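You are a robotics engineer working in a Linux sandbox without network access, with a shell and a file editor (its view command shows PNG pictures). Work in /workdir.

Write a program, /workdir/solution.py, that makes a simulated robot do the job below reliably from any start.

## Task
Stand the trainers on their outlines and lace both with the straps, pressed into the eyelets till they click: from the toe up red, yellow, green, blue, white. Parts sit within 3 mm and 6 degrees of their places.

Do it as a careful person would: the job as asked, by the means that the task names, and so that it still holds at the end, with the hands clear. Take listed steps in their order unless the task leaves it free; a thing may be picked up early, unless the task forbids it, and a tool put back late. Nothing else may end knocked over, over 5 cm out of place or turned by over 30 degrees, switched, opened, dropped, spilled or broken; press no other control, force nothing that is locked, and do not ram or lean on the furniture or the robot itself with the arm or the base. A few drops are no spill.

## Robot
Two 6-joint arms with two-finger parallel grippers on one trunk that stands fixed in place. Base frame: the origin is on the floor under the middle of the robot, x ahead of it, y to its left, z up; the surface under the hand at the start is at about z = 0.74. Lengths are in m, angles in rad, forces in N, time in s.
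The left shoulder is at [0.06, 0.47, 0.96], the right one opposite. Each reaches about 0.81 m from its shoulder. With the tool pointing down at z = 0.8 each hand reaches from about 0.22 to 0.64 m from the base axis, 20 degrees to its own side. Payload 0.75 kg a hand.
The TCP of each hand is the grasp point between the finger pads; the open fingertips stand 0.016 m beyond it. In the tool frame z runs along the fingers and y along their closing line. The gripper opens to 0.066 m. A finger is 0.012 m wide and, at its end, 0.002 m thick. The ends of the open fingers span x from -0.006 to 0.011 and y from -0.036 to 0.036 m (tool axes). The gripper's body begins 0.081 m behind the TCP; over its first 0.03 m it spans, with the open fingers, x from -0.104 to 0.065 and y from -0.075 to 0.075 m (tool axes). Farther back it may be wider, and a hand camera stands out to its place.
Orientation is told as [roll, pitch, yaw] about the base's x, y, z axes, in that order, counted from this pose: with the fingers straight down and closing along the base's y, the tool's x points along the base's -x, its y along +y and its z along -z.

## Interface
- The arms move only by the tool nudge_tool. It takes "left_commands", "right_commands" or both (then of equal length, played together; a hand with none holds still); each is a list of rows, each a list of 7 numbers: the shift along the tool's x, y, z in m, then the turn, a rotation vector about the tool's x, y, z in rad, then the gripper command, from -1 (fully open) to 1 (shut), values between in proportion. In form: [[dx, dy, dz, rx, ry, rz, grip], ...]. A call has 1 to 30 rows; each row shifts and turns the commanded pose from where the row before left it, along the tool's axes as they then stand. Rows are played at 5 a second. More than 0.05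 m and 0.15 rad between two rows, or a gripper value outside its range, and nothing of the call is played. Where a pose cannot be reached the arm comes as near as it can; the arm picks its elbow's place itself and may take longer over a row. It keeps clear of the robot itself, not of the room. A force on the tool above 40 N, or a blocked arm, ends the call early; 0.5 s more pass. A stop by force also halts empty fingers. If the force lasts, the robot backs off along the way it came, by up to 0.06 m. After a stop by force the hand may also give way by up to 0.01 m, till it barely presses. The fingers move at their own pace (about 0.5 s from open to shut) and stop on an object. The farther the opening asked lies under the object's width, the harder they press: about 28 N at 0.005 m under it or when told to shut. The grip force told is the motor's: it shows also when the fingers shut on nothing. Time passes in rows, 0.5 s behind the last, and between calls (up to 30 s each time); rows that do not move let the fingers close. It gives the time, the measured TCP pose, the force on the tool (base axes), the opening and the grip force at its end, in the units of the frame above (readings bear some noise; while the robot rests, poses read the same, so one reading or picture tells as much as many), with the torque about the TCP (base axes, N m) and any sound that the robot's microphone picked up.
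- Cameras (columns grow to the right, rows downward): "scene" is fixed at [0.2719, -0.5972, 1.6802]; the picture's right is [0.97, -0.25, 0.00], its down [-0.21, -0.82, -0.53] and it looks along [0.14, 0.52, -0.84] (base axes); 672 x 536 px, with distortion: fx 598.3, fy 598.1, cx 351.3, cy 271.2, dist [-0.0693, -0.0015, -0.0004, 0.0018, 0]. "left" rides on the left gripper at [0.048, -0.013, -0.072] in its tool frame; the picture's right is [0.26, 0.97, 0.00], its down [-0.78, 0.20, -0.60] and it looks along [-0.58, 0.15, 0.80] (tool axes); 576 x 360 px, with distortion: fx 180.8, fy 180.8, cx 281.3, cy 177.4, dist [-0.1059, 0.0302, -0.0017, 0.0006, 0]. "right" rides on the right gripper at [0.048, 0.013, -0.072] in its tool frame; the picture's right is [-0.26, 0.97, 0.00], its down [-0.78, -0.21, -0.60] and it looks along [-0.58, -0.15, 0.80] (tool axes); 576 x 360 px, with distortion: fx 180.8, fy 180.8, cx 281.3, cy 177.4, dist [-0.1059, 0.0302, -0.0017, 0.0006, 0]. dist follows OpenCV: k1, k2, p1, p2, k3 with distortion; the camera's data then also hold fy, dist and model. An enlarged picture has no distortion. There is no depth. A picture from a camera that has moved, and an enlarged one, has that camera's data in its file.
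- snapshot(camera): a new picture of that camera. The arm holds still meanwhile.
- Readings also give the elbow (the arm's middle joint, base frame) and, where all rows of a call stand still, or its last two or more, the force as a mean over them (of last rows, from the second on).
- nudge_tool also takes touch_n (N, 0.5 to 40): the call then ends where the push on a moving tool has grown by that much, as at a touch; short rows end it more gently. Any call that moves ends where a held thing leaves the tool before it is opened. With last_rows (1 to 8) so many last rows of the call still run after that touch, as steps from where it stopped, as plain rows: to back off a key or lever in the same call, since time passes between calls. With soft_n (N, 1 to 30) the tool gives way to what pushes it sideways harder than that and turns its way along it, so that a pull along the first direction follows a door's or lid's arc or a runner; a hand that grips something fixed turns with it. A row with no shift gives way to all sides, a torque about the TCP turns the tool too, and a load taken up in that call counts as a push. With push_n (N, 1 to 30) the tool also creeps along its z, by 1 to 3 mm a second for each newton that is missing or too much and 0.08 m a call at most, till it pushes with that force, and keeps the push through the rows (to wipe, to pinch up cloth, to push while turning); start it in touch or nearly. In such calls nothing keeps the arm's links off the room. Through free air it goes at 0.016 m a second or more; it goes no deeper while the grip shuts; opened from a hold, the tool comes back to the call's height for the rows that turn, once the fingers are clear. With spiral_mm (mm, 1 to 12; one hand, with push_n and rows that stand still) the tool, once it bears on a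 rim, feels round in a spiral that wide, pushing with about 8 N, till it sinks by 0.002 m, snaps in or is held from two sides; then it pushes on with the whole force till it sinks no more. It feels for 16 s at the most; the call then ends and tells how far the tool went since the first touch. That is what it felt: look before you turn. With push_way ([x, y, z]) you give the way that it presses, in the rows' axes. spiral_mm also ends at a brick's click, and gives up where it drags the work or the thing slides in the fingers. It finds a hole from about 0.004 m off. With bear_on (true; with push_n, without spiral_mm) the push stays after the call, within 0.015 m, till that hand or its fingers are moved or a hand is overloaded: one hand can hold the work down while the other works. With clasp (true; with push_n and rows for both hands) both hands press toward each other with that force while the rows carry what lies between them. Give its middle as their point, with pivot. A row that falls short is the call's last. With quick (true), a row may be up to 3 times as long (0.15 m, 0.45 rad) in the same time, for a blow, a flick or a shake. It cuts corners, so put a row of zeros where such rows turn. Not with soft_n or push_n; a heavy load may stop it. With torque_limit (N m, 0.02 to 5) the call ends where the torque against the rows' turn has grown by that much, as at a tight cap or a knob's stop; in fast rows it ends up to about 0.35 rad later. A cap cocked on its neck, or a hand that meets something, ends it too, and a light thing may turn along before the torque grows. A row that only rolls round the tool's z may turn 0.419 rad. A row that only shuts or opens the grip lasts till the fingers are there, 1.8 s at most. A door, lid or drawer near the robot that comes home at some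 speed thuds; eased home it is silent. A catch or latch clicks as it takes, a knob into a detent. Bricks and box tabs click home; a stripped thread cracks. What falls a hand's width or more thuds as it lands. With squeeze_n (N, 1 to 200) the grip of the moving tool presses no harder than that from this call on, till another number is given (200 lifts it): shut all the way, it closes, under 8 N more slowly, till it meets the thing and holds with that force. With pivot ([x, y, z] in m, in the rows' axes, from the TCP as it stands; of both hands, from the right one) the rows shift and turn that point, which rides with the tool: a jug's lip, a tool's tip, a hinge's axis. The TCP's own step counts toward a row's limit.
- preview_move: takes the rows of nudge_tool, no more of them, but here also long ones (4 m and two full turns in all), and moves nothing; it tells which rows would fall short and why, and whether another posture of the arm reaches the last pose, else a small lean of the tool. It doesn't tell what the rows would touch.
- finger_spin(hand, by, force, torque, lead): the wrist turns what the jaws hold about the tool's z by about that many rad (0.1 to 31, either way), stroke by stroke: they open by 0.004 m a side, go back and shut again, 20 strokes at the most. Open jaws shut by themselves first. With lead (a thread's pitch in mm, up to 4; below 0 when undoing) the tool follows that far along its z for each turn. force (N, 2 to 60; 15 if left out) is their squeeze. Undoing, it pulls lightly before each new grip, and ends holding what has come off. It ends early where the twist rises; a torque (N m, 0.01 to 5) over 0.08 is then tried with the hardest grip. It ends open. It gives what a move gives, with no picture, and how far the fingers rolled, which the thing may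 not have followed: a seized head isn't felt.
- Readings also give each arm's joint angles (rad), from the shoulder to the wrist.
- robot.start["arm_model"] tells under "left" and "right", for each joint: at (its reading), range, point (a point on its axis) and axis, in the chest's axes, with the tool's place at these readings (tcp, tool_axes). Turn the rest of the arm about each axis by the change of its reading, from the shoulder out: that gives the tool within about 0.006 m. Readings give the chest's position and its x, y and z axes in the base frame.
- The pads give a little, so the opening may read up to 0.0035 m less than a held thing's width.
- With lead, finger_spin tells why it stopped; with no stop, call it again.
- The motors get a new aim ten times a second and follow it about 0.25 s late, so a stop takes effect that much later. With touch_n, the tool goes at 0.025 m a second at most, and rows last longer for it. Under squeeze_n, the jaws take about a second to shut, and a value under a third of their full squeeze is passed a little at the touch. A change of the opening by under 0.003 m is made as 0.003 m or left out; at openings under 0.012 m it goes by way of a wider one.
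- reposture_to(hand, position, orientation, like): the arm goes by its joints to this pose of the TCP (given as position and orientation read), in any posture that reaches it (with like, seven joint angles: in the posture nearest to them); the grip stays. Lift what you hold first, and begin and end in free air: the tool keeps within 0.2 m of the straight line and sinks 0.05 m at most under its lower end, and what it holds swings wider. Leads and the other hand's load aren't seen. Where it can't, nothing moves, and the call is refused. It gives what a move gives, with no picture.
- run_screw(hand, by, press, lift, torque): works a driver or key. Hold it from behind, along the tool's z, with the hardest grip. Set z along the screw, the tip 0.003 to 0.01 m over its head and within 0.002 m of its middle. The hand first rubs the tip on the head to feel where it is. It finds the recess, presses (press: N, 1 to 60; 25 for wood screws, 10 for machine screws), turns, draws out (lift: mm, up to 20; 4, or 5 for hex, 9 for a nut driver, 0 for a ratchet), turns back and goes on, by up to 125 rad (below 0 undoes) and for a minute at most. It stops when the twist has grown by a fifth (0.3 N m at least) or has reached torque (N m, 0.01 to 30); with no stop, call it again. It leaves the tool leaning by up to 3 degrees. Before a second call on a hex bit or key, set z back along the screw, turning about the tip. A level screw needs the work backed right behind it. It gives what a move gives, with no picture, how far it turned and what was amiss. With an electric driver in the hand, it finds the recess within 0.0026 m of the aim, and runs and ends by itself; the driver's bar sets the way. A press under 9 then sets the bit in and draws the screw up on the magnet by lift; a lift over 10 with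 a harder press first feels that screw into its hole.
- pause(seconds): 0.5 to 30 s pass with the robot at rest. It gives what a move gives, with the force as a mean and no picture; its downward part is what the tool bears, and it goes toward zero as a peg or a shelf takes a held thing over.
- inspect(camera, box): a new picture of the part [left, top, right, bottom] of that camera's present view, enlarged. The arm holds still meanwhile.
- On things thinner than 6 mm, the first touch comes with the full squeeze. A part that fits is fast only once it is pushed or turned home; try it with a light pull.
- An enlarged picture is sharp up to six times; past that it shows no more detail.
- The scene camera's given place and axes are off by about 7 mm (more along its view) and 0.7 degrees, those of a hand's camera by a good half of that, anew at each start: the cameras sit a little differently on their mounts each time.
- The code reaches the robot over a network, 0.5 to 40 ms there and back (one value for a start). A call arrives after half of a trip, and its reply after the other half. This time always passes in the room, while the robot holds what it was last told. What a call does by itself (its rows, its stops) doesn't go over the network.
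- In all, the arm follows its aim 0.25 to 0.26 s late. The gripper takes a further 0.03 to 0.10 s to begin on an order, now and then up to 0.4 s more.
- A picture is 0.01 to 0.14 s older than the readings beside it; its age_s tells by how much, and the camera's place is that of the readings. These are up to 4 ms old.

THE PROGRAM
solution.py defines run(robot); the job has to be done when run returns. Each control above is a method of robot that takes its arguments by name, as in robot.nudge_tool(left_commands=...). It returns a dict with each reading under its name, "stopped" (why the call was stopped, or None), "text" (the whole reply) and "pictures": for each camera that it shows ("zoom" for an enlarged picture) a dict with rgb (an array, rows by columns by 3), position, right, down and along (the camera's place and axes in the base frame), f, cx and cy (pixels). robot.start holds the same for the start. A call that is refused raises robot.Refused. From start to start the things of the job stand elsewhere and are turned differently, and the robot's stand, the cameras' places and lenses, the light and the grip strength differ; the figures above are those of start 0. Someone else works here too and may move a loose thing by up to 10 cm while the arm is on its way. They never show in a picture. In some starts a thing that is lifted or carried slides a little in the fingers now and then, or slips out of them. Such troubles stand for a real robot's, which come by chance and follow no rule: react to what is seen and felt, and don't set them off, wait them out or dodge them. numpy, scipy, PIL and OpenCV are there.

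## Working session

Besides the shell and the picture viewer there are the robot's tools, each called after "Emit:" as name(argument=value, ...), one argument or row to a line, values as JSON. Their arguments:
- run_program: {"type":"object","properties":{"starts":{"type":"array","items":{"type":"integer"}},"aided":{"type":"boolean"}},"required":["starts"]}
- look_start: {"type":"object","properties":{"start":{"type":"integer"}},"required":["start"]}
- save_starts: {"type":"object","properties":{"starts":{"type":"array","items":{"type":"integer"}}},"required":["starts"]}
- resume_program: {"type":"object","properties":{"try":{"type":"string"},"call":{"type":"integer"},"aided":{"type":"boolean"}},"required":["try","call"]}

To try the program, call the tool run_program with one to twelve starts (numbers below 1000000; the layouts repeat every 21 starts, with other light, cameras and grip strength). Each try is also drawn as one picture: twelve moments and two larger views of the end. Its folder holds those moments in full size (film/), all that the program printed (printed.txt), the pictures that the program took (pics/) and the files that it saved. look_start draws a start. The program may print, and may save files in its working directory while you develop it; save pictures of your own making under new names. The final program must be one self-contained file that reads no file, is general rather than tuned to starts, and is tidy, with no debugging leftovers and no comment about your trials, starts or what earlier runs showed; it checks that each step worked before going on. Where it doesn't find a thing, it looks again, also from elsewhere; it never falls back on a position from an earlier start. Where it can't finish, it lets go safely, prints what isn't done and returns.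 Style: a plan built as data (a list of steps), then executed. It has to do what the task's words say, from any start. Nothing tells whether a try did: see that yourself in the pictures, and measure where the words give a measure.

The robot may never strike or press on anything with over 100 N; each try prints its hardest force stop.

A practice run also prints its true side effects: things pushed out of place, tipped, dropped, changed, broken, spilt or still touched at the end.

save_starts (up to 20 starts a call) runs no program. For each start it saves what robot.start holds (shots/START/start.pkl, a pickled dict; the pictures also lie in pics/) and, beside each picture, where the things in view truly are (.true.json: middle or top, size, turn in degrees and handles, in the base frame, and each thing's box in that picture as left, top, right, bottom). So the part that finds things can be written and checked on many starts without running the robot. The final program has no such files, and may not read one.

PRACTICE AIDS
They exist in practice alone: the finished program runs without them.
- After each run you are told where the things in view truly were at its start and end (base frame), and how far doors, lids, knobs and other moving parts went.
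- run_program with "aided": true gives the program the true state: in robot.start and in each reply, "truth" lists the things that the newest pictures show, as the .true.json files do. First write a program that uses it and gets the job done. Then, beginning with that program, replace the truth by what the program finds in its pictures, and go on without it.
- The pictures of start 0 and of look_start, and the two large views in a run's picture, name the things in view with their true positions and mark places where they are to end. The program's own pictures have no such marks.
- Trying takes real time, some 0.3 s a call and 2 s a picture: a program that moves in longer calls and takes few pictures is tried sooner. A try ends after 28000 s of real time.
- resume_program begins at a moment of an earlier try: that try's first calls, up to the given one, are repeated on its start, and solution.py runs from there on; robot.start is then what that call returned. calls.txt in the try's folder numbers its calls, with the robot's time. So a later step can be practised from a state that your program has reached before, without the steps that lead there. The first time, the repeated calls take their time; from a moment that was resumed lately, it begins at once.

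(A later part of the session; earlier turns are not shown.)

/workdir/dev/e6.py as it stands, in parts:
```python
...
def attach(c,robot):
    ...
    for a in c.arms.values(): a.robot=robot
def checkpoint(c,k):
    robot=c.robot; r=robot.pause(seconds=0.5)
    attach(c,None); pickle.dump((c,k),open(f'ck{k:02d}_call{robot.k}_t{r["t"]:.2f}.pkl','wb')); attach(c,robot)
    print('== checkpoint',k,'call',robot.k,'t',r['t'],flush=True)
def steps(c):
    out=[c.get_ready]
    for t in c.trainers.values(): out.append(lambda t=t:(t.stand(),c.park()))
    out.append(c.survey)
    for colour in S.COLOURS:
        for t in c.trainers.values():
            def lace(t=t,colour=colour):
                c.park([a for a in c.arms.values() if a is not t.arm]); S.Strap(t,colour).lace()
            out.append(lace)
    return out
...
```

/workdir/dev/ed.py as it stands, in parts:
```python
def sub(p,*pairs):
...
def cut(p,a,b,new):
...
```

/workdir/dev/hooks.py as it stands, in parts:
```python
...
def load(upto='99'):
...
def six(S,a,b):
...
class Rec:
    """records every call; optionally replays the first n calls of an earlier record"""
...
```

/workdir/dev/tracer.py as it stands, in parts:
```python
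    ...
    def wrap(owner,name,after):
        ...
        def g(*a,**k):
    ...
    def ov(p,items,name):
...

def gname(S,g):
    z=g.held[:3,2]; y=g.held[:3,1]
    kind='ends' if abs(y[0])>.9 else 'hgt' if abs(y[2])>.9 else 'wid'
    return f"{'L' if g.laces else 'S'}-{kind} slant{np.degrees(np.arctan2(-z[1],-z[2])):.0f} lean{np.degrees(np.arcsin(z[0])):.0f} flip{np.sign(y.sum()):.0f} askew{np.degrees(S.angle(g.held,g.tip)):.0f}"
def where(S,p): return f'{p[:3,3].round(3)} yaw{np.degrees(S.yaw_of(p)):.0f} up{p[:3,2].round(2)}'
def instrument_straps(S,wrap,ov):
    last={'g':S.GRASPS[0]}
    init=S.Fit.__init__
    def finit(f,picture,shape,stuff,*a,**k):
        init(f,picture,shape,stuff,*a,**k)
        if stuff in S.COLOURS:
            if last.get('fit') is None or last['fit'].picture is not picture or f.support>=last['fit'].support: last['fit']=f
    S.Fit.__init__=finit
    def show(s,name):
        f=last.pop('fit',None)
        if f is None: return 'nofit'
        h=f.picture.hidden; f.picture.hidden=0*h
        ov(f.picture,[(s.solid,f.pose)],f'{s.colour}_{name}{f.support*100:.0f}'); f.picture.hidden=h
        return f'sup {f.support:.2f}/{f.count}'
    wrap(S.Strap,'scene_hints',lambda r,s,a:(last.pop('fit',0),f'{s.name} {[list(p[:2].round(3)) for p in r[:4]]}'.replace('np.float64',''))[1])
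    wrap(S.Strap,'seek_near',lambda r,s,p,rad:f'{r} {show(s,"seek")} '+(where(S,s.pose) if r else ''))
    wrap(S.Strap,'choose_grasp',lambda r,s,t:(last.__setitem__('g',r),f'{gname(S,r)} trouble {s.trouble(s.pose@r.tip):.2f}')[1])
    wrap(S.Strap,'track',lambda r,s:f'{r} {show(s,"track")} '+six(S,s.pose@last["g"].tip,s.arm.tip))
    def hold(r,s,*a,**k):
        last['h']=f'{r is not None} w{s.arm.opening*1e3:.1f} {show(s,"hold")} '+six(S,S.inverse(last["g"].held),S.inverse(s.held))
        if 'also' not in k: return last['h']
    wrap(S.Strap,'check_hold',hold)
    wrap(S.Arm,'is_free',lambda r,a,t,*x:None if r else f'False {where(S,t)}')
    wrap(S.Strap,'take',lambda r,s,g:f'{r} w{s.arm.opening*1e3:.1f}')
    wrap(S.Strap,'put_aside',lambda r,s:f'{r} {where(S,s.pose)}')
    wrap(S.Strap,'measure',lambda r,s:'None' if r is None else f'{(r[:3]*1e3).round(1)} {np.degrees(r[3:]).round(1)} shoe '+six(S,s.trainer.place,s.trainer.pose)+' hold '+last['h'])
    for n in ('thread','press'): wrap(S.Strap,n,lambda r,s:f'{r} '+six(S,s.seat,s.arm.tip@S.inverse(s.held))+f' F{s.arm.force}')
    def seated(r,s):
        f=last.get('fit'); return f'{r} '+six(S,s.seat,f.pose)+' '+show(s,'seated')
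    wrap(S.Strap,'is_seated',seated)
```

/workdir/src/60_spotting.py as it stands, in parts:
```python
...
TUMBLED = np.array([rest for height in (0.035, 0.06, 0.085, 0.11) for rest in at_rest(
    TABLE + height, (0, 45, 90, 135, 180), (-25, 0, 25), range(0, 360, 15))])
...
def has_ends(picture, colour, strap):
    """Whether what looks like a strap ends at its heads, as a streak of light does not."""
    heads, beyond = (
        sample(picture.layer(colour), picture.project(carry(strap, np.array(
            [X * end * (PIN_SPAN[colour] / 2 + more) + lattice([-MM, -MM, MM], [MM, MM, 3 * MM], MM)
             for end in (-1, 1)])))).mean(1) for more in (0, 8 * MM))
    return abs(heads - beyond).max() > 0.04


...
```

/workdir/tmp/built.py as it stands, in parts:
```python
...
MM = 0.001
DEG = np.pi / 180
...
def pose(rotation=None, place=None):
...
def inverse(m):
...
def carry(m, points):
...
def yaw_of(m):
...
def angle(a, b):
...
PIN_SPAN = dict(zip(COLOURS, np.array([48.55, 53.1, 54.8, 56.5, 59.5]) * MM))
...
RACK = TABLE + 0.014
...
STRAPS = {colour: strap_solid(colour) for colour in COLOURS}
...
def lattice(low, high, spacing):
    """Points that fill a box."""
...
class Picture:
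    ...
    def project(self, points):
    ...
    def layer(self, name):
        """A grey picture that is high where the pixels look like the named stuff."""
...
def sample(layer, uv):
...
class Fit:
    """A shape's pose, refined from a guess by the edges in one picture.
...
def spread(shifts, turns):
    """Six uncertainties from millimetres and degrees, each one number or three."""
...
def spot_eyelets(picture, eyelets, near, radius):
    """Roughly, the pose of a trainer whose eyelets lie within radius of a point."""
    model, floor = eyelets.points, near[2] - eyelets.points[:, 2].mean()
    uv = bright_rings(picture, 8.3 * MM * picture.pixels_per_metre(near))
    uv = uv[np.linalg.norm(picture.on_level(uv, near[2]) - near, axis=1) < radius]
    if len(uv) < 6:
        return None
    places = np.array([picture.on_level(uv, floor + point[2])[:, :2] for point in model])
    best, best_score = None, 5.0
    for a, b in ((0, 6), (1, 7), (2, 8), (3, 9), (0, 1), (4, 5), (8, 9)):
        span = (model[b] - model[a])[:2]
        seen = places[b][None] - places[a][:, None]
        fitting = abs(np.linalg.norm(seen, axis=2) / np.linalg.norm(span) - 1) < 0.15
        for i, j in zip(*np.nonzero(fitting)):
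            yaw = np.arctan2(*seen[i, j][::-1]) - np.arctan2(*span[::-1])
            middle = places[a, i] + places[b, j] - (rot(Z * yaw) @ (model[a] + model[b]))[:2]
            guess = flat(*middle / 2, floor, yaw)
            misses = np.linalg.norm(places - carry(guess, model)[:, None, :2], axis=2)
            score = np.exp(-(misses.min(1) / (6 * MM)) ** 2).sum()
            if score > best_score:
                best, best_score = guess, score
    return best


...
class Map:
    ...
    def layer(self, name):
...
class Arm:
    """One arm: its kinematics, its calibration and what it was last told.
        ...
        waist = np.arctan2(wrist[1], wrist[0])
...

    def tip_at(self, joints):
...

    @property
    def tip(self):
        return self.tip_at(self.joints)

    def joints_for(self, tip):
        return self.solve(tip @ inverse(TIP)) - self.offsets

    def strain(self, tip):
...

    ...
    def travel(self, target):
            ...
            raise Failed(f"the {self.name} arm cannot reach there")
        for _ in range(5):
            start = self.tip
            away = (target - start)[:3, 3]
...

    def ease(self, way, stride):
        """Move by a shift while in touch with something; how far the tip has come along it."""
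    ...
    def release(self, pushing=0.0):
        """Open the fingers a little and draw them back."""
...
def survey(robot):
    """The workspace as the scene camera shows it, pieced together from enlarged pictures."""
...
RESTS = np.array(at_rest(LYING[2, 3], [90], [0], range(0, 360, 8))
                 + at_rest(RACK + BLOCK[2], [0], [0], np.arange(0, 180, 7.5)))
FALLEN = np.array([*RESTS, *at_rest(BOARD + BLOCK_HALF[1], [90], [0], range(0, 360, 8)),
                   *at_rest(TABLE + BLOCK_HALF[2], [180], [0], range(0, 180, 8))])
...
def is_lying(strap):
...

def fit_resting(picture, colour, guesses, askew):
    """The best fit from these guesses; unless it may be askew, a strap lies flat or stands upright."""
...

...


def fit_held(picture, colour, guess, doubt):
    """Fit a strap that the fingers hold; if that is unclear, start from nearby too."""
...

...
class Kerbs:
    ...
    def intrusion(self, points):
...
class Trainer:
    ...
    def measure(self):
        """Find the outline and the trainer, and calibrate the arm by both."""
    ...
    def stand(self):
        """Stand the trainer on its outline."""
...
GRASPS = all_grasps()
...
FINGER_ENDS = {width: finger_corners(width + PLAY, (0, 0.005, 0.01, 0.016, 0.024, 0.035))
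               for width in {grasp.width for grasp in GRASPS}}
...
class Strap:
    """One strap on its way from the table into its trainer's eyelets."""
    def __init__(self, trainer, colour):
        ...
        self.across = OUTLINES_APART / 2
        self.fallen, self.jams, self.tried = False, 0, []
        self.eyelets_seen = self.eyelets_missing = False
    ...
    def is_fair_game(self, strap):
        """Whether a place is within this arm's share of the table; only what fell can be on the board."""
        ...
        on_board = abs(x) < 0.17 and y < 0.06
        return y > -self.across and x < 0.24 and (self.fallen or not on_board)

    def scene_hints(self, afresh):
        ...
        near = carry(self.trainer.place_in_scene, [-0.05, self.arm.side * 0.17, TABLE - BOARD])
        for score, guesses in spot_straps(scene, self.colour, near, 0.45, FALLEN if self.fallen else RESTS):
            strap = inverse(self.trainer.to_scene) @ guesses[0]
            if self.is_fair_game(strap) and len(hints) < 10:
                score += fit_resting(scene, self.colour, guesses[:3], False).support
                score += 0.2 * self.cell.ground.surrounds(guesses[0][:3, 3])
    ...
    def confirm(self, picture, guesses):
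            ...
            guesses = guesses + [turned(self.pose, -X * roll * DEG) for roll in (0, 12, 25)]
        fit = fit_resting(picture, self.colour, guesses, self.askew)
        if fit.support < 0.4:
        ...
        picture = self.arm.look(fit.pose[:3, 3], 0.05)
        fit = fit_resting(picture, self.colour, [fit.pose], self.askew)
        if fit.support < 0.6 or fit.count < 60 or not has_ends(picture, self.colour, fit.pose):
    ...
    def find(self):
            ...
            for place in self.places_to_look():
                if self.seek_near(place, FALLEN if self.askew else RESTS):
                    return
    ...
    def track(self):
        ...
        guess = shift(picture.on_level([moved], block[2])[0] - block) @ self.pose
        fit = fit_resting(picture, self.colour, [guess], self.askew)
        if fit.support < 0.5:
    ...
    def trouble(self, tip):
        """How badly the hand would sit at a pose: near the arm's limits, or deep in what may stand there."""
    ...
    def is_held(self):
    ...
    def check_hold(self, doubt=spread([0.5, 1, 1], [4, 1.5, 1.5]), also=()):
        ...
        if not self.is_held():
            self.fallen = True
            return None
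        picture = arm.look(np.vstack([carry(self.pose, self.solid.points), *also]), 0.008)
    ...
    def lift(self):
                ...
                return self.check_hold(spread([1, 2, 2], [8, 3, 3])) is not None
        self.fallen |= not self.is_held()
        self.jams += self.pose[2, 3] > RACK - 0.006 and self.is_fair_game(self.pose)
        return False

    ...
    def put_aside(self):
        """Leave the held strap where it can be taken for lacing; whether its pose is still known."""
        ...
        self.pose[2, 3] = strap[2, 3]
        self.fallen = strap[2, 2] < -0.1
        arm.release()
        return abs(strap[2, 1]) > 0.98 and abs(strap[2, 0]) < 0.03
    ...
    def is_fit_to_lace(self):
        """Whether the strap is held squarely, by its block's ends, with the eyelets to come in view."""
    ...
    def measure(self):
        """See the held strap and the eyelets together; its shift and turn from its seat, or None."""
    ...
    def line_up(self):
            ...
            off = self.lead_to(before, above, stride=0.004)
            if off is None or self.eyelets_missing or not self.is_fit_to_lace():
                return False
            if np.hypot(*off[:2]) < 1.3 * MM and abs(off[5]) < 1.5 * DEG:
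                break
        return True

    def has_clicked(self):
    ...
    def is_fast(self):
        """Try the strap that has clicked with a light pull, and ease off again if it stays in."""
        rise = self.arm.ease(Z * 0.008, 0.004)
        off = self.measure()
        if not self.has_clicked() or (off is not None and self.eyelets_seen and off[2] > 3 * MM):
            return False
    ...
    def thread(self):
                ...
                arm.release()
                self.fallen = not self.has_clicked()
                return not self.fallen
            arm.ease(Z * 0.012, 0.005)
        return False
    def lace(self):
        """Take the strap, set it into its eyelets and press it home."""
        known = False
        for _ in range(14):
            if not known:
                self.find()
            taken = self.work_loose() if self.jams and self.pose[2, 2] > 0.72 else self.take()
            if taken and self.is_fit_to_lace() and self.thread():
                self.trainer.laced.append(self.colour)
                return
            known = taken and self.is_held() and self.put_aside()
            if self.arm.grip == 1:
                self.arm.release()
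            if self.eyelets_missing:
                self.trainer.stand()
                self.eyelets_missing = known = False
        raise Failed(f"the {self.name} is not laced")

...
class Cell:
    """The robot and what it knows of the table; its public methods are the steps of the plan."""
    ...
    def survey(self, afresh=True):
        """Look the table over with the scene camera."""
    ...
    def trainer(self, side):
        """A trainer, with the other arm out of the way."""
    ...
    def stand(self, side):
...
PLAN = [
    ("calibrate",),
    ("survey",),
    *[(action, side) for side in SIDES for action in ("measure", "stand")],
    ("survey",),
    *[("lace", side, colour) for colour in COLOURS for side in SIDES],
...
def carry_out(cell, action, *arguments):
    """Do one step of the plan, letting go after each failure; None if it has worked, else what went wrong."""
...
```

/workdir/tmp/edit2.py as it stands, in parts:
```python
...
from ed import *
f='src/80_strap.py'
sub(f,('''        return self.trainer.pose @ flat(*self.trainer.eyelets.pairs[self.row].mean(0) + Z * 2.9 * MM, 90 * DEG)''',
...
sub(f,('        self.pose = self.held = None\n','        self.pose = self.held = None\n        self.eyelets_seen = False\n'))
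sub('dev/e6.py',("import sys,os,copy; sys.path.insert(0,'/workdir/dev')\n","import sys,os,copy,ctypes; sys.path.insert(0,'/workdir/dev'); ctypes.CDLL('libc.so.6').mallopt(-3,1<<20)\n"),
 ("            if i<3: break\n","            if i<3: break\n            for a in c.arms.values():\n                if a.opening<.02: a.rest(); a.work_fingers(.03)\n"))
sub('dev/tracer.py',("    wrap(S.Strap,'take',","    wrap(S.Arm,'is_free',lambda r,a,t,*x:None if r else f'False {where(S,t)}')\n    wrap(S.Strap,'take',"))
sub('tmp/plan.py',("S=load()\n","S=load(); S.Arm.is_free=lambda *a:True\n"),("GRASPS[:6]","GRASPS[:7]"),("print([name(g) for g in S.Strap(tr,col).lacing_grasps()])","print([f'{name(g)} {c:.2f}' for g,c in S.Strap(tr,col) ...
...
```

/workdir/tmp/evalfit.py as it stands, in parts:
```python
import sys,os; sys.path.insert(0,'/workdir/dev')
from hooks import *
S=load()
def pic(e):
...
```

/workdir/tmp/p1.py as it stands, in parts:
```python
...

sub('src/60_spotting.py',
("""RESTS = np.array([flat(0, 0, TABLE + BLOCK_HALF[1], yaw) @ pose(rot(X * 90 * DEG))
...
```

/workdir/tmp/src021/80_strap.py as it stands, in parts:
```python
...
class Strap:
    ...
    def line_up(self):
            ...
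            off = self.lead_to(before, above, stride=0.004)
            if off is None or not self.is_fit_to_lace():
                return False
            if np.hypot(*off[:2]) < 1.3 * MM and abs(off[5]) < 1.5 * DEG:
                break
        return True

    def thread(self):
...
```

```bash
cd /workdir; cat > tmp/p2.py <<'EOF'
import sys; sys.path.insert(0,'/workdir/dev')
from ed import *
open('/workdir/src/75_grasps.py','a').write('\n\n')
cut('src/60_spotting.py','def fit_resting(','def fit_held(','''def fit_resting(picture, colour, guesses, disturbed=False):
    """The best fit from these guesses; unless it was disturbed, a strap lies flat or stands upright."""
    fits = []
    for guess in guesses:
        level = abs(guess[2, 1:3]).max() > np.cos(7 * DEG)
        if level:
            doubt = spread([5, 10, 5], [1.5, 8, 1.5]) if is_lying(guess) else spread([5, 5, 6], [2, 4, 8])
            fits.append((0.04, Fit(picture, STRAPS[colour], colour, guess, doubt, 2.5 * MM)))
        if disturbed or not level:
            fits.append((0, Fit(picture, STRAPS[colour], colour, guess, spread(8, [15, 8, 8]), 2.5 * MM)))
    return max(fits, key=lambda entry: entry[0] + entry[1].support)[1]


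''')
sub('src/80_strap.py',
("self.fallen, self.jams, self.tried = False, 0, []","self.disturbed, self.jams, self.tried = False, 0, []"),
('''    @property
    def askew(self):
        """Whether it may rest in any attitude."""
        return self.fallen or self.jams > 0

''','''    @property
    def rests(self):
        return FALLEN if self.disturbed else RESTS

'''),
("(self.fallen or not on_board)","(self.disturbed or not on_board)"),
("0.45, FALLEN if self.fallen else RESTS)","0.45, self.rests)"),
("guesses[:3], False).support","guesses[:3]).support"),
("guesses, self.askew)","guesses, self.disturbed)"),
("[fit.pose], self.askew)","[fit.pose], self.disturbed)"),
("[guess], self.askew)","[guess], self.disturbed)"),
("FALLEN if self.askew else RESTS","self.rests"),
("""            self.fallen = True
            return None""","            return None"),
("""        for _ in range(5):
            rise""","""        self.disturbed = True
        for _ in range(5):
            rise"""),
("""        self.fallen |= not self.is_held()
        self.jams += self.pose[2, 3] > RACK - 0.006 and self.is_fair_game(self.pose)
""","""        self.jams += -0.006 < self.pose[2, 3] - RACK < 0.012
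"""),
("""        self.fallen = strap[2, 2] < -0.1
""",""),
("""            if off is None or self.eyelets_missing or not self.is_fit_to_lace():
                return False
            if np.hypot(*off[:2]) < 1.3 * MM and abs(off[5]) < 1.5 * DEG:
                break
        return True
""","""            if off is None or not self.is_fit_to_lace():
                return False
            if self.eyelets_seen and np.hypot(*off[:2]) < 1.3 * MM and abs(off[5]) < 1.5 * DEG:
                break
        return not self.eyelets_missing
"""),
("""        rise = self.arm.ease(Z * 0.008, 0.004)
        off = self.measure()
""","""        standing = self.trainer.pose
        rise = self.arm.ease(Z * 0.008, 0.004)
        off = self.measure()
        self.trainer.pose = standing
"""),
("""                self.fallen = not self.has_clicked()
                return not self.fallen
            arm.ease(Z * 0.012, 0.005)""","""                return self.has_clicked()
            arm.ease(Z * 0.014, 0.005)"""),
("""            known = taken and self.is_held() and self.put_aside()
            if self.arm.grip == 1:
                self.arm.release()
            if self.eyelets_missing:
                self.trainer.stand()
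                self.eyelets_missing = known = False
""","""            known = False
            if taken and self.is_held():
                known = self.put_aside()
                if self.eyelets_missing:
                    self.eyelets_missing = known = False
                    self.trainer.stand()
            if self.arm.grip == 1:
                self.arm.release()
"""))
cut('dev/tracer.py','def gname(',None,'''def gname(S,g):
    z=g.held[:3,2]; y=g.held[:3,1]
    kind='fork' if g in S.FORKS else 'band' if g.width<.004 else 'ends' if abs(y[0])>.9 else 'hgt' if abs(y[2])>.9 else 'wid'
    return f"{'L' if g.laces else 'S'}-{kind} slant{np.degrees(np.arctan2(-z[1],-z[2])):.0f} lean{np.degrees(np.arcsin(z[0])):.0f} flip{np.sign(y.sum()):.0f} askew{np.degrees(S.angle(g.held,g.tip)):.0f}"
def where(S,p): return f'{p[:3,3].round(3)} yaw{np.degrees(S.yaw_of(p)):.0f} up{p[:3,2].round(2)}'
def instrument_straps(S,wrap,ov):
    last={'g':S.GRASPS[0]}
    init=S.Fit.__init__
    def finit(f,picture,shape,stuff,*a,**k):
        init(f,picture,shape,stuff,*a,**k)
        if stuff in S.COLOURS:
            if last.get('fit') is None or last['fit'].picture is not picture or f.support>=last['fit'].support: last['fit']=f
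    S.Fit.__init__=finit
    def show(s,name):
        f=last.pop('fit',None)
        if f is None: return 'nofit'
        h=f.picture.hidden; f.picture.hidden=0*h
        ov(f.picture,[(s.solid,f.pose)],f'{s.colour}_{name}{f.support*100:.0f}'); f.picture.hidden=h
        return f'sup {f.support:.2f}/{f.count}'
    wrap(S.Strap,'scene_hints',lambda r,s,a:(last.pop('fit',0),f'{s.name} {[list(p[:2].round(3)) for p in r[:4]]}'.replace('np.float64',''))[1])
    wrap(S,'has_ends',lambda r,*a:None if r else 'False')
    wrap(S.Strap,'confirm',lambda r,s,p,g:f'{r} {show(s,"seek")} '+where(S,s.pose if r else g[0]))
    wrap(S.Strap,'seek_near',lambda r,s,p,*a:None if r else f'False {p.round(3)}')
    pinch=S.Strap.pinch
    def pin(s,g):
        last['g']=g; k=s.kerbs.intrusion(S.carry(s.pose@g.tip,S.FINGER_ENDS[g.width]))*1e3 if s.kerbs else -99
        print(f'   grasp {gname(S,g)} trouble {s.trouble(s.pose@g.tip):.2f} kerb {k:.1f} jams {s.jams}'); return pinch(s,g)
    S.Strap.pinch=pin
    wrap(S.Strap,'track',lambda r,s:f'{r} {show(s,"track")} '+six(S,s.pose@last["g"].tip,s.arm.tip))
    def hold(r,s,*a,**k):
        last['h']=f'{r is not None} w{s.arm.opening*1e3:.1f} {show(s,"hold")} '+six(S,S.inverse(last["g"].held),S.inverse(s.held))
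        if 'also' not in k: return last['h']
    wrap(S.Strap,'check_hold',hold)
    wrap(S.Arm,'is_free',lambda r,a,t,*x:None if r else f'False {where(S,t)}')
    wrap(S.Arm,'ease',lambda r,a,w,s:f'{w[2]*1e3:.0f} -> {r*1e3:.1f}' if abs(w[0])+abs(w[1])==0 else None)
    for n in ('pinch','lift','lever','is_fast'): wrap(S.Strap,n,lambda r,s,*g:f'{r} w{s.arm.opening*1e3:.1f}')
    wrap(S.Strap,'put_aside',lambda r,s:f'{r} {where(S,s.pose)}')
    wrap(S.Strap,'measure',lambda r,s:'None' if r is None else f'{(r[:3]*1e3).round(1)} {np.degrees(r[3:]).round(1)} {"shoe" if s.eyelets_seen else "BLIND"} '+six(S,s.trainer.place,s.trainer.pose)+' hold '+last['h'])
    for n in ('thread','press'): wrap(S.Strap,n,lambda r,s,*a:f'{r} '+six(S,s.seat,s.arm.tip@S.inverse(s.held))+f' F{s.arm.force}')
    def seated(r,s):
        f=last.get('fit'); return f'{s.colour} {r} '+six(S,s.seat,f.pose)+' '+show(s,'seated')
    wrap(S.Strap,'is_seated',seated)
''')
cut('dev/e6.py','def steps(c):',None,'''class Stop(BaseException): pass
def attempt(f,*a):
    import traceback
    try: f(*a)
    except S.Failed as e: print('ATTEMPT FAILED',e); return str(e)
    except Exception as e: print('ATTEMPT Error',traceback.format_exc()[-900:]); return repr(e)
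S.attempt=attempt
note=S.Arm.note
def capped(a,r):
    note(a,r)
    if r['t']>LIMIT[0]: raise Stop
S.Arm.note=capped; LIMIT=[1e9]
def resume(robot):
    if robot.start['t']==0: return S.Cell(Rec(robot)),0
    fs=sorted(glob.glob('/workdir/runs/*/ck*_t*.pkl'),key=lambda f:(round(abs(float(f.split('_t')[-1][:-4])-robot.start['t']),2),f))
    print('resuming from',fs[0],robot.start['t']); c,k=pickle.load(open(fs[0],'rb')); attach(c,Rec(robot)); c.robot.k=int(fs[0].split('call')[1].split('_')[0])
    return c,k
@guarded
def run(robot,upto=99,step_limit=330):
    c,k=resume(robot); t=robot.start['t']
    try:
        for i,task in enumerate(S.PLAN[:upto]):
            if i<k: continue
            LIMIT[0]=t+step_limit; problem=S.carry_out(c,*task)
            if problem:
                print('STEP FAILED',task,problem)
                if task[0]!='inspect': break
            t=checkpoint(c,i+1,task)
    except Stop: print('STEP FAILED: too long',task)
    LIMIT[0]=1e9; c.survey(); import resource; u=resource.getrusage(0); print('RSS MB',u.ru_maxrss//1024,'cpu',u.ru_utime)
''')
sub('dev/e6.py',("def checkpoint(c,k):","def checkpoint(c,k,task=()):"),("r['t'],flush=True)","r['t'],*task,flush=True); return r['t']"))
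EOF
python tmp/p2.py; cat > solution.py <<'EOF'
import sys; sys.path.insert(0,'/workdir/dev'); import e6
def run(robot): e6.run(robot)
EOF
cat > tmp/ev5.py <<'EOF'
from evalfit import *
for f in sorted(glob.glob('/workdir/tmp/fits_021*.pkl')):
    out=[]
    for e in pickle.load(open(f,'rb')):
        if e['fn'] in ('<genexpr>','seek_near','fit_resting') and e['support']>.55 and e['f']<1300 and e['cam'][2,3]<1.2:
            p=pic(e); c=e['colour']; strap=e.get('result',e['pose'])
            fit=S.fit_resting(p,c,[e['pose']]); strap=fit.pose
            hb=[S.sample(p.layer(c),p.project(S.carry(strap,np.array([S.X*end*(S.PIN_SPAN[c]/2+more)+S.lattice([-1e-3,-1e-3,1e-3],[1e-3,1e-3,3e-3],1e-3) for end in (-1,1)])))).mean(1) for more in (0,8e-3)]
            out.append((c,round(e['t']),round(float(fit.support),2),(hb[0]-hb[1]).round(2).tolist()))
    seen=set()
    print(f[-6:-4],'min colour',min(abs(np.array(o[3])).max() for o in out if o[0]!='white'))
    for o in out:
        if o[0]=='white' and o[1] not in seen: seen.add(o[1]); print('   ',o[1:3],np.round(o[3],2))
EOF
cd tmp; python ev5.py; python -m pyflakes built.py 2>/dev/null | head
```

```text
21 min colour 0.33000001311302185
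    (738, 0.91) [0.22 0.23]
    (813, 0.96) [0.21 0.57]
    (833, 0.66) [0.24 0.04]
24 min colour 0.33000001311302185
    (499, 0.93) [0.14 0.17]
    (539, 0.92) [0.19 0.16]
    (556, 0.93) [0.21 0.15]
25 min colour 0.4000000059604645
    (755, 0.77) [ 0.01 -0.05]
    (770, 0.8) [0.15 0.18]
    (785, 0.91) [0.22 0.25]
    (806, 0.9) [0.22 0.23]
    (823, 0.89) [0.22 0.25]
    (899, 0.94) [0.22 0.18]
33 min colour 0.41999998688697815
34 min colour 0.4099999964237213
38 min colour 0.4099999964237213
    (621, 0.87) [0.22 0.24]
    (662, 0.74) [0.15 0.21]
    (672, 0.67) [0.17 0.2 ]
```

```bash
cd /workdir; sed -i 's/return abs(heads - beyond).max() > 0.04/return abs(heads - beyond).max() > 0.08/' src/60_spotting.py; python -c "
import sys; sys.path.insert(0,'dev'); import e6; print(e6.S.PLAN)"
```

```text
[('calibrate',), ('survey',), ('measure', 'left'), ('stand', 'left'), ('measure', 'right'), ('stand', 'right'), ('survey',), ('lace', 'left', 'red'), ('lace', 'right', 'red'), ('lace', 'left', 'yellow'), ('lace', 'right', 'yellow'), ('lace', 'left', 'green'), ('lace', 'right', 'green'), ('lace', 'left', 'blue'), ('lace', 'right', 'blue'), ('lace', 'left', 'white'), ('lace', 'right', 'white'), ('inspect', 'left'), ('inspect', 'right')]
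```

Emit:
run_program(
  starts=[21,22,33,34,4,5,8,18],
)

```text
start 21: the program ran to its end; ended at 758 s after 626 calls; force stops 2, the hardest at 40 N; side effects: none; picture: runs/035_start21/film.png
truly, at the start (base frame, m): washed left trainer middle [0.566, -0.241, 0.801], turned 89.0 degrees; washed right trainer middle [0.59, 0.174, 0.801], turned 87.0 degrees; red lace strap middle [0.525, -0.363, 0.757], turned -90.0 degrees; yellow lace strap middle [0.605, -0.363, 0.757], turned -90.0 degrees; green lace strap middle [0.697, -0.355, 0.744], turned -44.0 degrees; blue lace strap middle [0.339, -0.15, 0.744], turned -175.0 degrees; white lace strap middle [0.356, -0.347, 0.744], turned 43.0 degrees; red lace strap middle [0.286, 0.176, 0.744], turned -124.0 degrees; yellow lace strap middle [0.735, 0.288, 0.744], turned 64.0 degrees; green lace strap middle [0.307, 0.299, 0.744], turned -9.0 degrees; blue lace strap middle [0.485, 0.303, 0.757], turned -90.0 degrees; white lace strap middle [0.386, 0.144, 0.744], turned -74.0 degrees; tongue of the washed right trainer middle [0.592, 0.175, 0.828], turned to -0.0 degrees (shut 0.0, open 50.0); tongue of the washed left trainer middle [0.568, -0.243, 0.828], turned to -0.0 degrees (shut 0.0, open 50.0); pleated air filter middle [0.435, -0.53, 0.75], turned -90.0 degrees; cartridge cap middle [0.6, -0.457, 0.753], turned -90.0 degrees
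truly, at the end (base frame, m): washed left trainer middle [0.558, -0.1, 0.813], turned 90.0 degrees; washed right trainer middle [0.558, 0.039, 0.813], turned 90.0 degrees; red lace strap middle [0.524, -0.101, 0.836], turned -91.0 degrees; yellow lace strap middle [0.54, -0.101, 0.845], turned -91.0 degrees; green lace strap middle [0.556, -0.102, 0.854], turned 89.0 degrees; blue lace strap middle [0.572, -0.102, 0.863], turned 89.0 degrees; white lace strap middle [0.588, -0.102, 0.87], turned 90.0 degrees; red lace strap middle [0.524, 0.041, 0.836], turned 91.0 degrees; yellow lace strap middle [0.54, 0.041, 0.845], turned 91.0 degrees; green lace strap middle [0.556, 0.041, 0.854], turned 91.0 degrees; blue lace strap middle [0.572, 0.041, 0.863], turned -90.0 degrees; white lace strap middle [0.588, 0.041, 0.87], turned 90.0 degrees
truly, parts that move: tongue of the washed right trainer turns from 0 (shut) to 50 (open) degrees: -0 at the start, -0 to -0 on the way, -0 at the end; tongue of the washed left trainer turns from 0 (shut) to 50 (open) degrees: -0 at the start, -0 to -0 on the way, -0 at the end

start 22: the program ran to its end; ended at 758 s after 659 calls; force stops 5, the hardest at 52 N; side effects: none; picture: runs/035_start22/film.png
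truly, at the start (base frame, m): washed left trainer middle [0.539, -0.234, 0.801], turned 87.0 degrees; washed right trainer middle [0.557, 0.178, 0.801], turned 85.0 degrees; red lace strap middle [0.387, -0.376, 0.744], turned 69.0 degrees; yellow lace strap middle [0.7, -0.358, 0.744], turned -69.0 degrees; green lace strap middle [0.445, -0.363, 0.757], turned -90.0 degrees; blue lace strap middle [0.315, -0.248, 0.744], turned -134.0 degrees; white lace strap middle [0.355, -0.094, 0.744], turned 69.0 degrees; red lace strap middle [0.35, 0.267, 0.744], turned -56.0 degrees; yellow lace strap middle [0.332, 0.149, 0.744], turned -149.0 degrees; green lace strap middle [0.509, 0.356, 0.744], turned -2.0 degrees; blue lace strap middle [0.631, 0.4, 0.744], turned 39.0 degrees; white lace strap middle [0.663, 0.298, 0.744], turned -22.0 degrees; tongue of the washed left trainer middle [0.54, -0.236, 0.828], turned to -0.0 degrees (shut 0.0, open 50.0); tongue of the washed right trainer middle [0.559, 0.179, 0.828], turned to -0.0 degrees (shut 0.0, open 50.0); pleated air filter middle [0.435, -0.53, 0.75], turned -90.0 degrees; cartridge cap middle [0.6, -0.457, 0.753], turned -90.0 degrees
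truly, at the end (base frame, m): washed left trainer middle [0.558, -0.097, 0.813], turned 89.0 degrees; washed right trainer middle [0.558, 0.038, 0.813], turned 91.0 degrees; red lace strap middle [0.524, -0.099, 0.836], turned 88.0 degrees; yellow lace strap middle [0.54, -0.099, 0.845], turned 88.0 degrees; green lace strap middle [0.556, -0.1, 0.854], turned 89.0 degrees; blue lace strap middle [0.315, -0.248, 0.744], turned -134.0 degrees; white lace strap middle [0.355, -0.094, 0.744], turned 69.0 degrees; red lace strap middle [0.524, 0.039, 0.836], turned 92.0 degrees; yellow lace strap middle [0.54, 0.04, 0.845], turned 92.0 degrees; green lace strap middle [0.509, 0.356, 0.744], turned -2.0 degrees; blue lace strap middle [0.631, 0.4, 0.744], turned 39.0 degrees; white lace strap middle [0.663, 0.298, 0.744], turned -22.0 degrees
truly, parts that move: tongue of the washed left trainer turns from 0 (shut) to 50 (open) degrees: -0 at the start, -0 to -0 on the way, -0 at the end; tongue of the washed right trainer turns from 0 (shut) to 50 (open) degrees: -0 at the start, -0 to -0 on the way, -0 at the end

start 33: the program ran to its end; ended at 554 s after 498 calls; force stops 1, the hardest at 40 N; side effects: none; picture: runs/035_start33/film.png
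truly, at the start (base frame, m): washed left trainer middle [0.445, -0.228, 0.801], turned 89.0 degrees; washed right trainer middle [0.596, 0.17, 0.801], turned 88.0 degrees; red lace strap middle [0.667, -0.349, 0.744], turned -110.0 degrees; yellow lace strap middle [0.328, -0.353, 0.744], turned 84.0 degrees; green lace strap middle [0.322, -0.022, 0.744], turned 117.0 degrees; blue lace strap middle [0.573, -0.32, 0.757], turned -23.0 degrees; white lace strap middle [0.681, -0.203, 0.744], turned -100.0 degrees; red lace strap middle [0.565, 0.303, 0.757], turned -90.0 degrees; yellow lace strap middle [0.697, 0.283, 0.744], turned 114.0 degrees; green lace strap middle [0.316, 0.133, 0.744], turned 74.0 degrees; blue lace strap middle [0.485, 0.303, 0.757], turned -90.0 degrees; white lace strap middle [0.602, 0.416, 0.744], turned 37.0 degrees; tongue of the washed left trainer middle [0.447, -0.23, 0.828], turned to -0.0 degrees (shut 0.0, open 50.0); tongue of the washed right trainer middle [0.597, 0.171, 0.828], turned to -0.0 degrees (shut 0.0, open 50.0); pleated air filter middle [0.435, -0.53, 0.75], turned -90.0 degrees; cartridge cap middle [0.6, -0.457, 0.753], turned -90.0 degrees
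truly, at the end (base frame, m): washed left trainer middle [0.558, -0.099, 0.813], turned 90.0 degrees; washed right trainer middle [0.559, 0.037, 0.813], turned 90.0 degrees; red lace strap middle [0.524, -0.1, 0.836], turned 89.0 degrees; yellow lace strap middle [0.54, -0.101, 0.845], turned 90.0 degrees; green lace strap middle [0.556, -0.101, 0.854], turned 89.0 degrees; blue lace strap middle [0.514, -0.312, 0.755], turned -60.0 degrees; white lace strap middle [0.681, -0.203, 0.744], turned -100.0 degrees; red lace strap middle [0.524, 0.038, 0.836], turned -89.0 degrees; yellow lace strap middle [0.54, 0.039, 0.845], turned 91.0 degrees; green lace strap middle [0.557, 0.039, 0.854], turned 91.0 degrees; blue lace strap middle [0.485, 0.303, 0.757], turned -90.0 degrees; white lace strap middle [0.602, 0.416, 0.744], turned 37.0 degrees
truly, parts that move: tongue of the washed left trainer turns from 0 (shut) to 50 (open) degrees: -0 at the start, -0 to -0 on the way, -0 at the end; tongue of the washed right trainer turns from 0 (shut) to 50 (open) degrees: -0 at the start, -0 to -0 on the way, -0 at the end

start 34: the program ran to its end; ended at 967 s after 801 calls; force stops 1, the hardest at 40 N; side effects: none; picture: runs/035_start34/film.png
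truly, at the start (base frame, m): washed left trainer middle [0.49, -0.237, 0.801], turned 92.0 degrees; washed right trainer middle [0.577, 0.185, 0.801], turned 91.0 degrees; red lace strap middle [0.71, -0.379, 0.744], turned 106.0 degrees; yellow lace strap middle [0.694, -0.251, 0.744], turned 13.0 degrees; green lace strap middle [0.445, -0.363, 0.757], turned -90.0 degrees; blue lace strap middle [0.268, -0.323, 0.744], turned 149.0 degrees; white lace strap middle [0.363, -0.42, 0.744], turned -26.0 degrees; red lace strap middle [0.683, 0.286, 0.744], turned 17.0 degrees; yellow lace strap middle [0.34, 0.289, 0.744], turned -122.0 degrees; green lace strap middle [0.613, 0.414, 0.744], turned 143.0 degrees; blue lace strap middle [0.343, 0.122, 0.744], turned -135.0 degrees; white lace strap middle [0.5, 0.349, 0.755], turned -30.0 degrees; tongue of the washed left trainer middle [0.492, -0.239, 0.828], turned to -0.0 degrees (shut 0.0, open 50.0); tongue of the washed right trainer middle [0.579, 0.186, 0.828], turned to -0.0 degrees (shut 0.0, open 50.0)
truly, at the end (base frame, m): washed left trainer middle [0.558, -0.099, 0.813], turned 90.0 degrees; washed right trainer middle [0.558, 0.038, 0.813], turned 90.0 degrees; red lace strap middle [0.524, -0.101, 0.836], turned 89.0 degrees; yellow lace strap middle [0.54, -0.101, 0.845], turned 89.0 degrees; green lace strap middle [0.556, -0.101, 0.854], turned -90.0 degrees; blue lace strap middle [0.572, -0.101, 0.863], turned 90.0 degrees; white lace strap middle [0.588, -0.101, 0.87], turned 91.0 degrees; red lace strap middle [0.524, 0.039, 0.836], turned 91.0 degrees; yellow lace strap middle [0.54, 0.04, 0.845], turned 91.0 degrees; green lace strap middle [0.556, 0.04, 0.854], turned 90.0 degrees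; blue lace strap middle [0.572, 0.04, 0.863], turned 90.0 degrees; white lace strap middle [0.588, 0.04, 0.87], turned -90.0 degrees
truly, parts that move: tongue of the washed left trainer turns from 0 (shut) to 50 (open) degrees: -0 at the start, -0 to -0 on the way, -0 at the end; tongue of the washed right trainer turns from 0 (shut) to 50 (open) degrees: -0 at the start, -0 to -0 on the way, -0 at the end

start 4: the program ran to its end; ended at 524 s after 461 calls; force stops 1, the hardest at 40 N; side effects: none; picture: runs/035_start4/film.png
truly, at the start (base frame, m): washed left trainer middle [0.56, -0.246, 0.801], turned 90.0 degrees; washed right trainer middle [0.573, 0.187, 0.801], turned 93.0 degrees; red lace strap middle [0.427, -0.386, 0.757], turned -22.0 degrees; yellow lace strap middle [0.282, -0.165, 0.744], turned 78.0 degrees; green lace strap middle [0.282, -0.275, 0.744], turned 24.0 degrees; blue lace strap middle [0.723, -0.373, 0.744], turned 47.0 degrees; white lace strap middle [0.41, -0.334, 0.744], turned 51.0 degrees; red lace strap middle [0.339, 0.174, 0.744], turned 175.0 degrees; yellow lace strap middle [0.363, 0.299, 0.744], turned 125.0 degrees; green lace strap middle [0.605, 0.303, 0.757], turned -90.0 degrees; blue lace strap middle [0.728, 0.288, 0.744], turned -9.0 degrees; white lace strap middle [0.621, 0.401, 0.744], turned -100.0 degrees; tongue of the washed left trainer middle [0.562, -0.248, 0.828], turned to -0.0 degrees (shut 0.0, open 50.0); tongue of the washed right trainer middle [0.575, 0.189, 0.828], turned to -0.0 degrees (shut 0.0, open 50.0); pleated air filter middle [0.435, -0.53, 0.75], turned -90.0 degrees; cartridge cap middle [0.6, -0.457, 0.753], turned -90.0 degrees
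truly, at the end (base frame, m): washed left trainer middle [0.558, -0.1, 0.813], turned 90.0 degrees; washed right trainer middle [0.558, 0.04, 0.813], turned 90.0 degrees; red lace strap middle [0.524, -0.101, 0.836], turned 90.0 degrees; yellow lace strap middle [0.54, -0.101, 0.845], turned 90.0 degrees; green lace strap middle [0.556, -0.102, 0.854], turned 89.0 degrees; blue lace strap middle [0.772, -0.387, 0.744], turned 57.0 degrees; white lace strap middle [0.41, -0.334, 0.744], turned 51.0 degrees; red lace strap middle [0.524, 0.042, 0.836], turned 90.0 degrees; yellow lace strap middle [0.54, 0.042, 0.845], turned 90.0 degrees; green lace strap middle [0.556, 0.042, 0.854], turned -90.0 degrees; blue lace strap middle [0.728, 0.288, 0.744], turned -9.0 degrees; white lace strap middle [0.621, 0.401, 0.744], turned -100.0 degrees
truly, parts that move: tongue of the washed left trainer turns from 0 (shut) to 50 (open) degrees: -0 at the start, -0 to -0 on the way, -0 at the end; tongue of the washed right trainer turns from 0 (shut) to 50 (open) degrees: -0 at the start, -0 to -0 on the way, -0 at the end

start 5: the program ran to its end; ended at 653 s after 550 calls; force stops 4, the hardest at 44 N; side effects: none; picture: runs/035_start5/film.png
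truly, at the start (base frame, m): washed left trainer middle [0.592, -0.227, 0.801], turned 90.0 degrees; washed right trainer middle [0.588, 0.183, 0.801], turned 90.0 degrees; red lace strap middle [0.68, -0.34, 0.744], turned -115.0 degrees; yellow lace strap middle [0.605, -0.363, 0.757], turned -90.0 degrees; green lace strap middle [0.385, -0.236, 0.744], turned -45.0 degrees; blue lace strap middle [0.512, -0.359, 0.758], turned -96.0 degrees; white lace strap middle [0.485, -0.363, 0.757], turned -90.0 degrees; yellow lace strap middle [0.388, 0.356, 0.744], turned -154.0 degrees; green lace strap middle [0.623, 0.379, 0.744], turned -180.0 degrees; blue lace strap middle [0.352, 0.25, 0.744], turned 124.0 degrees; white lace strap middle [0.525, 0.303, 0.757], turned -90.0 degrees; tongue of the washed left trainer middle [0.593, -0.229, 0.828], turned to -0.0 degrees (shut 0.0, open 50.0); cartridge cap middle [0.6, -0.457, 0.753], turned -90.0 degrees; pleated air filter middle [0.435, -0.53, 0.75], turned -90.0 degrees; filter grille middle [0.518, -0.53, 0.747], turned -90.0 degrees; shoe nozzle middle [0.613, -0.534, 0.774], turned -110.0 degrees
truly, at the end (base frame, m): washed left trainer middle [0.558, -0.099, 0.813], turned 90.0 degrees; washed right trainer middle [0.558, 0.037, 0.813], turned 91.0 degrees; red lace strap middle [0.524, -0.1, 0.836], turned 89.0 degrees; yellow lace strap middle [0.54, -0.101, 0.845], turned -91.0 degrees; green lace strap middle [0.556, -0.101, 0.854], turned 88.0 degrees; blue lace strap middle [0.517, -0.359, 0.76], turned -96.0 degrees; white lace strap middle [0.485, -0.363, 0.757], turned -90.0 degrees; red lace strap middle [0.524, 0.038, 0.836], turned 91.0 degrees; yellow lace strap middle [0.54,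 0.039, 0.845], turned 90.0 degrees; green lace strap middle [0.556, 0.039, 0.854], turned -89.0 degrees; blue lace strap middle [0.352, 0.25, 0.744], turned 124.0 degrees; white lace strap middle [0.525, 0.303, 0.757], turned -90.0 degrees
truly, parts that move: tongue of the washed left trainer turns from 0 (shut) to 50 (open) degrees: -0 at the start, -0 to -0 on the way, -0 at the end; tongue of the washed right trainer turns from 0 (shut) to 50 (open) degrees: -0 at the start, -0 to -0 on the way, -0 at the end

start 8: the program ran to its end; ended at 965 s after 894 calls; force stops 1, the hardest at 40 N; side effects: none; picture: runs/035_start8/film.png
truly, at the start (base frame, m): washed left trainer middle [0.575, -0.244, 0.801], turned 93.0 degrees; washed right trainer middle [0.56, 0.186, 0.801], turned 90.0 degrees; yellow lace strap middle [0.605, -0.363, 0.757], turned -90.0 degrees; green lace strap middle [0.445, -0.363, 0.757], turned -90.0 degrees; blue lace strap middle [0.295, -0.263, 0.744], turned 7.0 degrees; white lace strap middle [0.332, -0.173, 0.744], turned 120.0 degrees; red lace strap middle [0.302, 0.11, 0.744], turned -96.0 degrees; yellow lace strap middle [0.351, 0.099, 0.744], turned -88.0 degrees; green lace strap middle [0.68, 0.296, 0.744], turned -154.0 degrees; blue lace strap middle [0.469, 0.275, 0.757], turned -172.0 degrees; white lace strap middle [0.325, 0.299, 0.744], turned 130.0 degrees; tongue of the washed right trainer middle [0.562, 0.187, 0.828], turned to -0.0 degrees (shut 0.0, open 50.0); tongue of the washed left trainer middle [0.577, -0.246, 0.828], turned to -0.0 degrees (shut 0.0, open 50.0); blue foam bottle middle [0.53, 0.415, 0.793], turned -90.0 degrees
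truly, at the end (base frame, m): washed left trainer middle [0.558, -0.099, 0.813], turned 90.0 degrees; washed right trainer middle [0.558, 0.039, 0.813], turned 90.0 degrees; red lace strap middle [0.511, -0.101, 0.829], turned 90.0 degrees; yellow lace strap middle [0.54, -0.101, 0.845], turned -90.0 degrees; green lace strap middle [0.556, -0.101, 0.854], turned -91.0 degrees; blue lace strap middle [0.572, -0.101, 0.863], turned 89.0 degrees; white lace strap middle [0.332, -0.173, 0.744], turned 120.0 degrees; red lace strap middle [0.524, 0.04, 0.836], turned 90.0 degrees; yellow lace strap middle [0.54, 0.041, 0.845], turned 91.0 degrees; green lace strap middle [0.556, 0.041, 0.854], turned 90.0 degrees; blue lace strap middle [0.489, 0.287, 0.782], turned 149.0 degrees; white lace strap middle [0.325, 0.299, 0.744], turned 130.0 degrees
truly, parts that move: tongue of the washed right trainer turns from 0 (shut) to 50 (open) degrees: -0 at the start, -0 to -0 on the way, -0 at the end; tongue of the washed left trainer turns from 0 (shut) to 50 (open) degrees: -0 at the start, -0 to -0 on the way, -0 at the end

start 18: the program ran to its end; ended at 408 s after 494 calls; force stops 0; side effects: none; picture: runs/035_start18/film.png
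truly, at the start (base frame, m): washed left trainer middle [0.568, -0.237, 0.801], turned 92.0 degrees; washed right trainer middle [0.594, 0.177, 0.801], turned 96.0 degrees; red lace strap middle [0.279, -0.251, 0.744], turned -65.0 degrees; yellow lace strap middle [0.696, -0.338, 0.744], turned 18.0 degrees; green lace strap middle [0.377, -0.248, 0.744], turned -79.0 degrees; blue lace strap middle [0.445, -0.361, 0.758], turned -108.0 degrees; white lace strap middle [0.295, -0.332, 0.744], turned 142.0 degrees; red lace strap middle [0.731, 0.298, 0.744], turned -63.0 degrees; yellow lace strap middle [0.47, 0.304, 0.758], turned 76.0 degrees; green lace strap middle [0.615, 0.422, 0.744], turned -57.0 degrees; blue lace strap middle [0.301, 0.287, 0.744], turned -145.0 degrees; white lace strap middle [0.274, 0.208, 0.744], turned -27.0 degrees; tongue of the washed left trainer middle [0.57, -0.239, 0.828], turned to -0.0 degrees (shut 0.0, open 50.0); tongue of the washed right trainer middle [0.596, 0.178, 0.828], turned to -0.0 degrees (shut 0.0, open 50.0); blue foam bottle middle [0.53, 0.415, 0.793], turned -90.0 degrees; pleated air filter middle [0.435, -0.53, 0.75], turned -90.0 degrees
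truly, at the end (base frame, m): washed left trainer middle [0.558, -0.097, 0.813], turned 90.0 degrees; washed right trainer middle [0.561, 0.036, 0.813], turned 90.0 degrees; red lace strap middle [0.524, -0.098, 0.836], turned 88.0 degrees; yellow lace strap middle [0.696, -0.338, 0.744], turned 18.0 degrees; green lace strap middle [0.377, -0.248, 0.744], turned -79.0 degrees; blue lace strap middle [0.445, -0.361, 0.758], turned -108.0 degrees; white lace strap middle [0.295, -0.332, 0.744], turned 142.0 degrees; red lace strap middle [0.86, 0.219, 0.744], turned -18.0 degrees; yellow lace strap middle [0.47, 0.304, 0.758], turned 76.0 degrees; green lace strap middle [0.615, 0.422, 0.744], turned -57.0 degrees; blue lace strap middle [0.301, 0.287, 0.744], turned -145.0 degrees; white lace strap middle [0.274, 0.208, 0.744], turned -27.0 degrees
truly, parts that move: tongue of the washed left trainer turns from 0 (shut) to 50 (open) degrees: -0 at the start, -0 to -0 on the way, -0 at the end; tongue of the washed right trainer turns from 0 (shut) to 50 (open) degrees: -0 at the start, -0 to -0 on the way, -0 at the end
```

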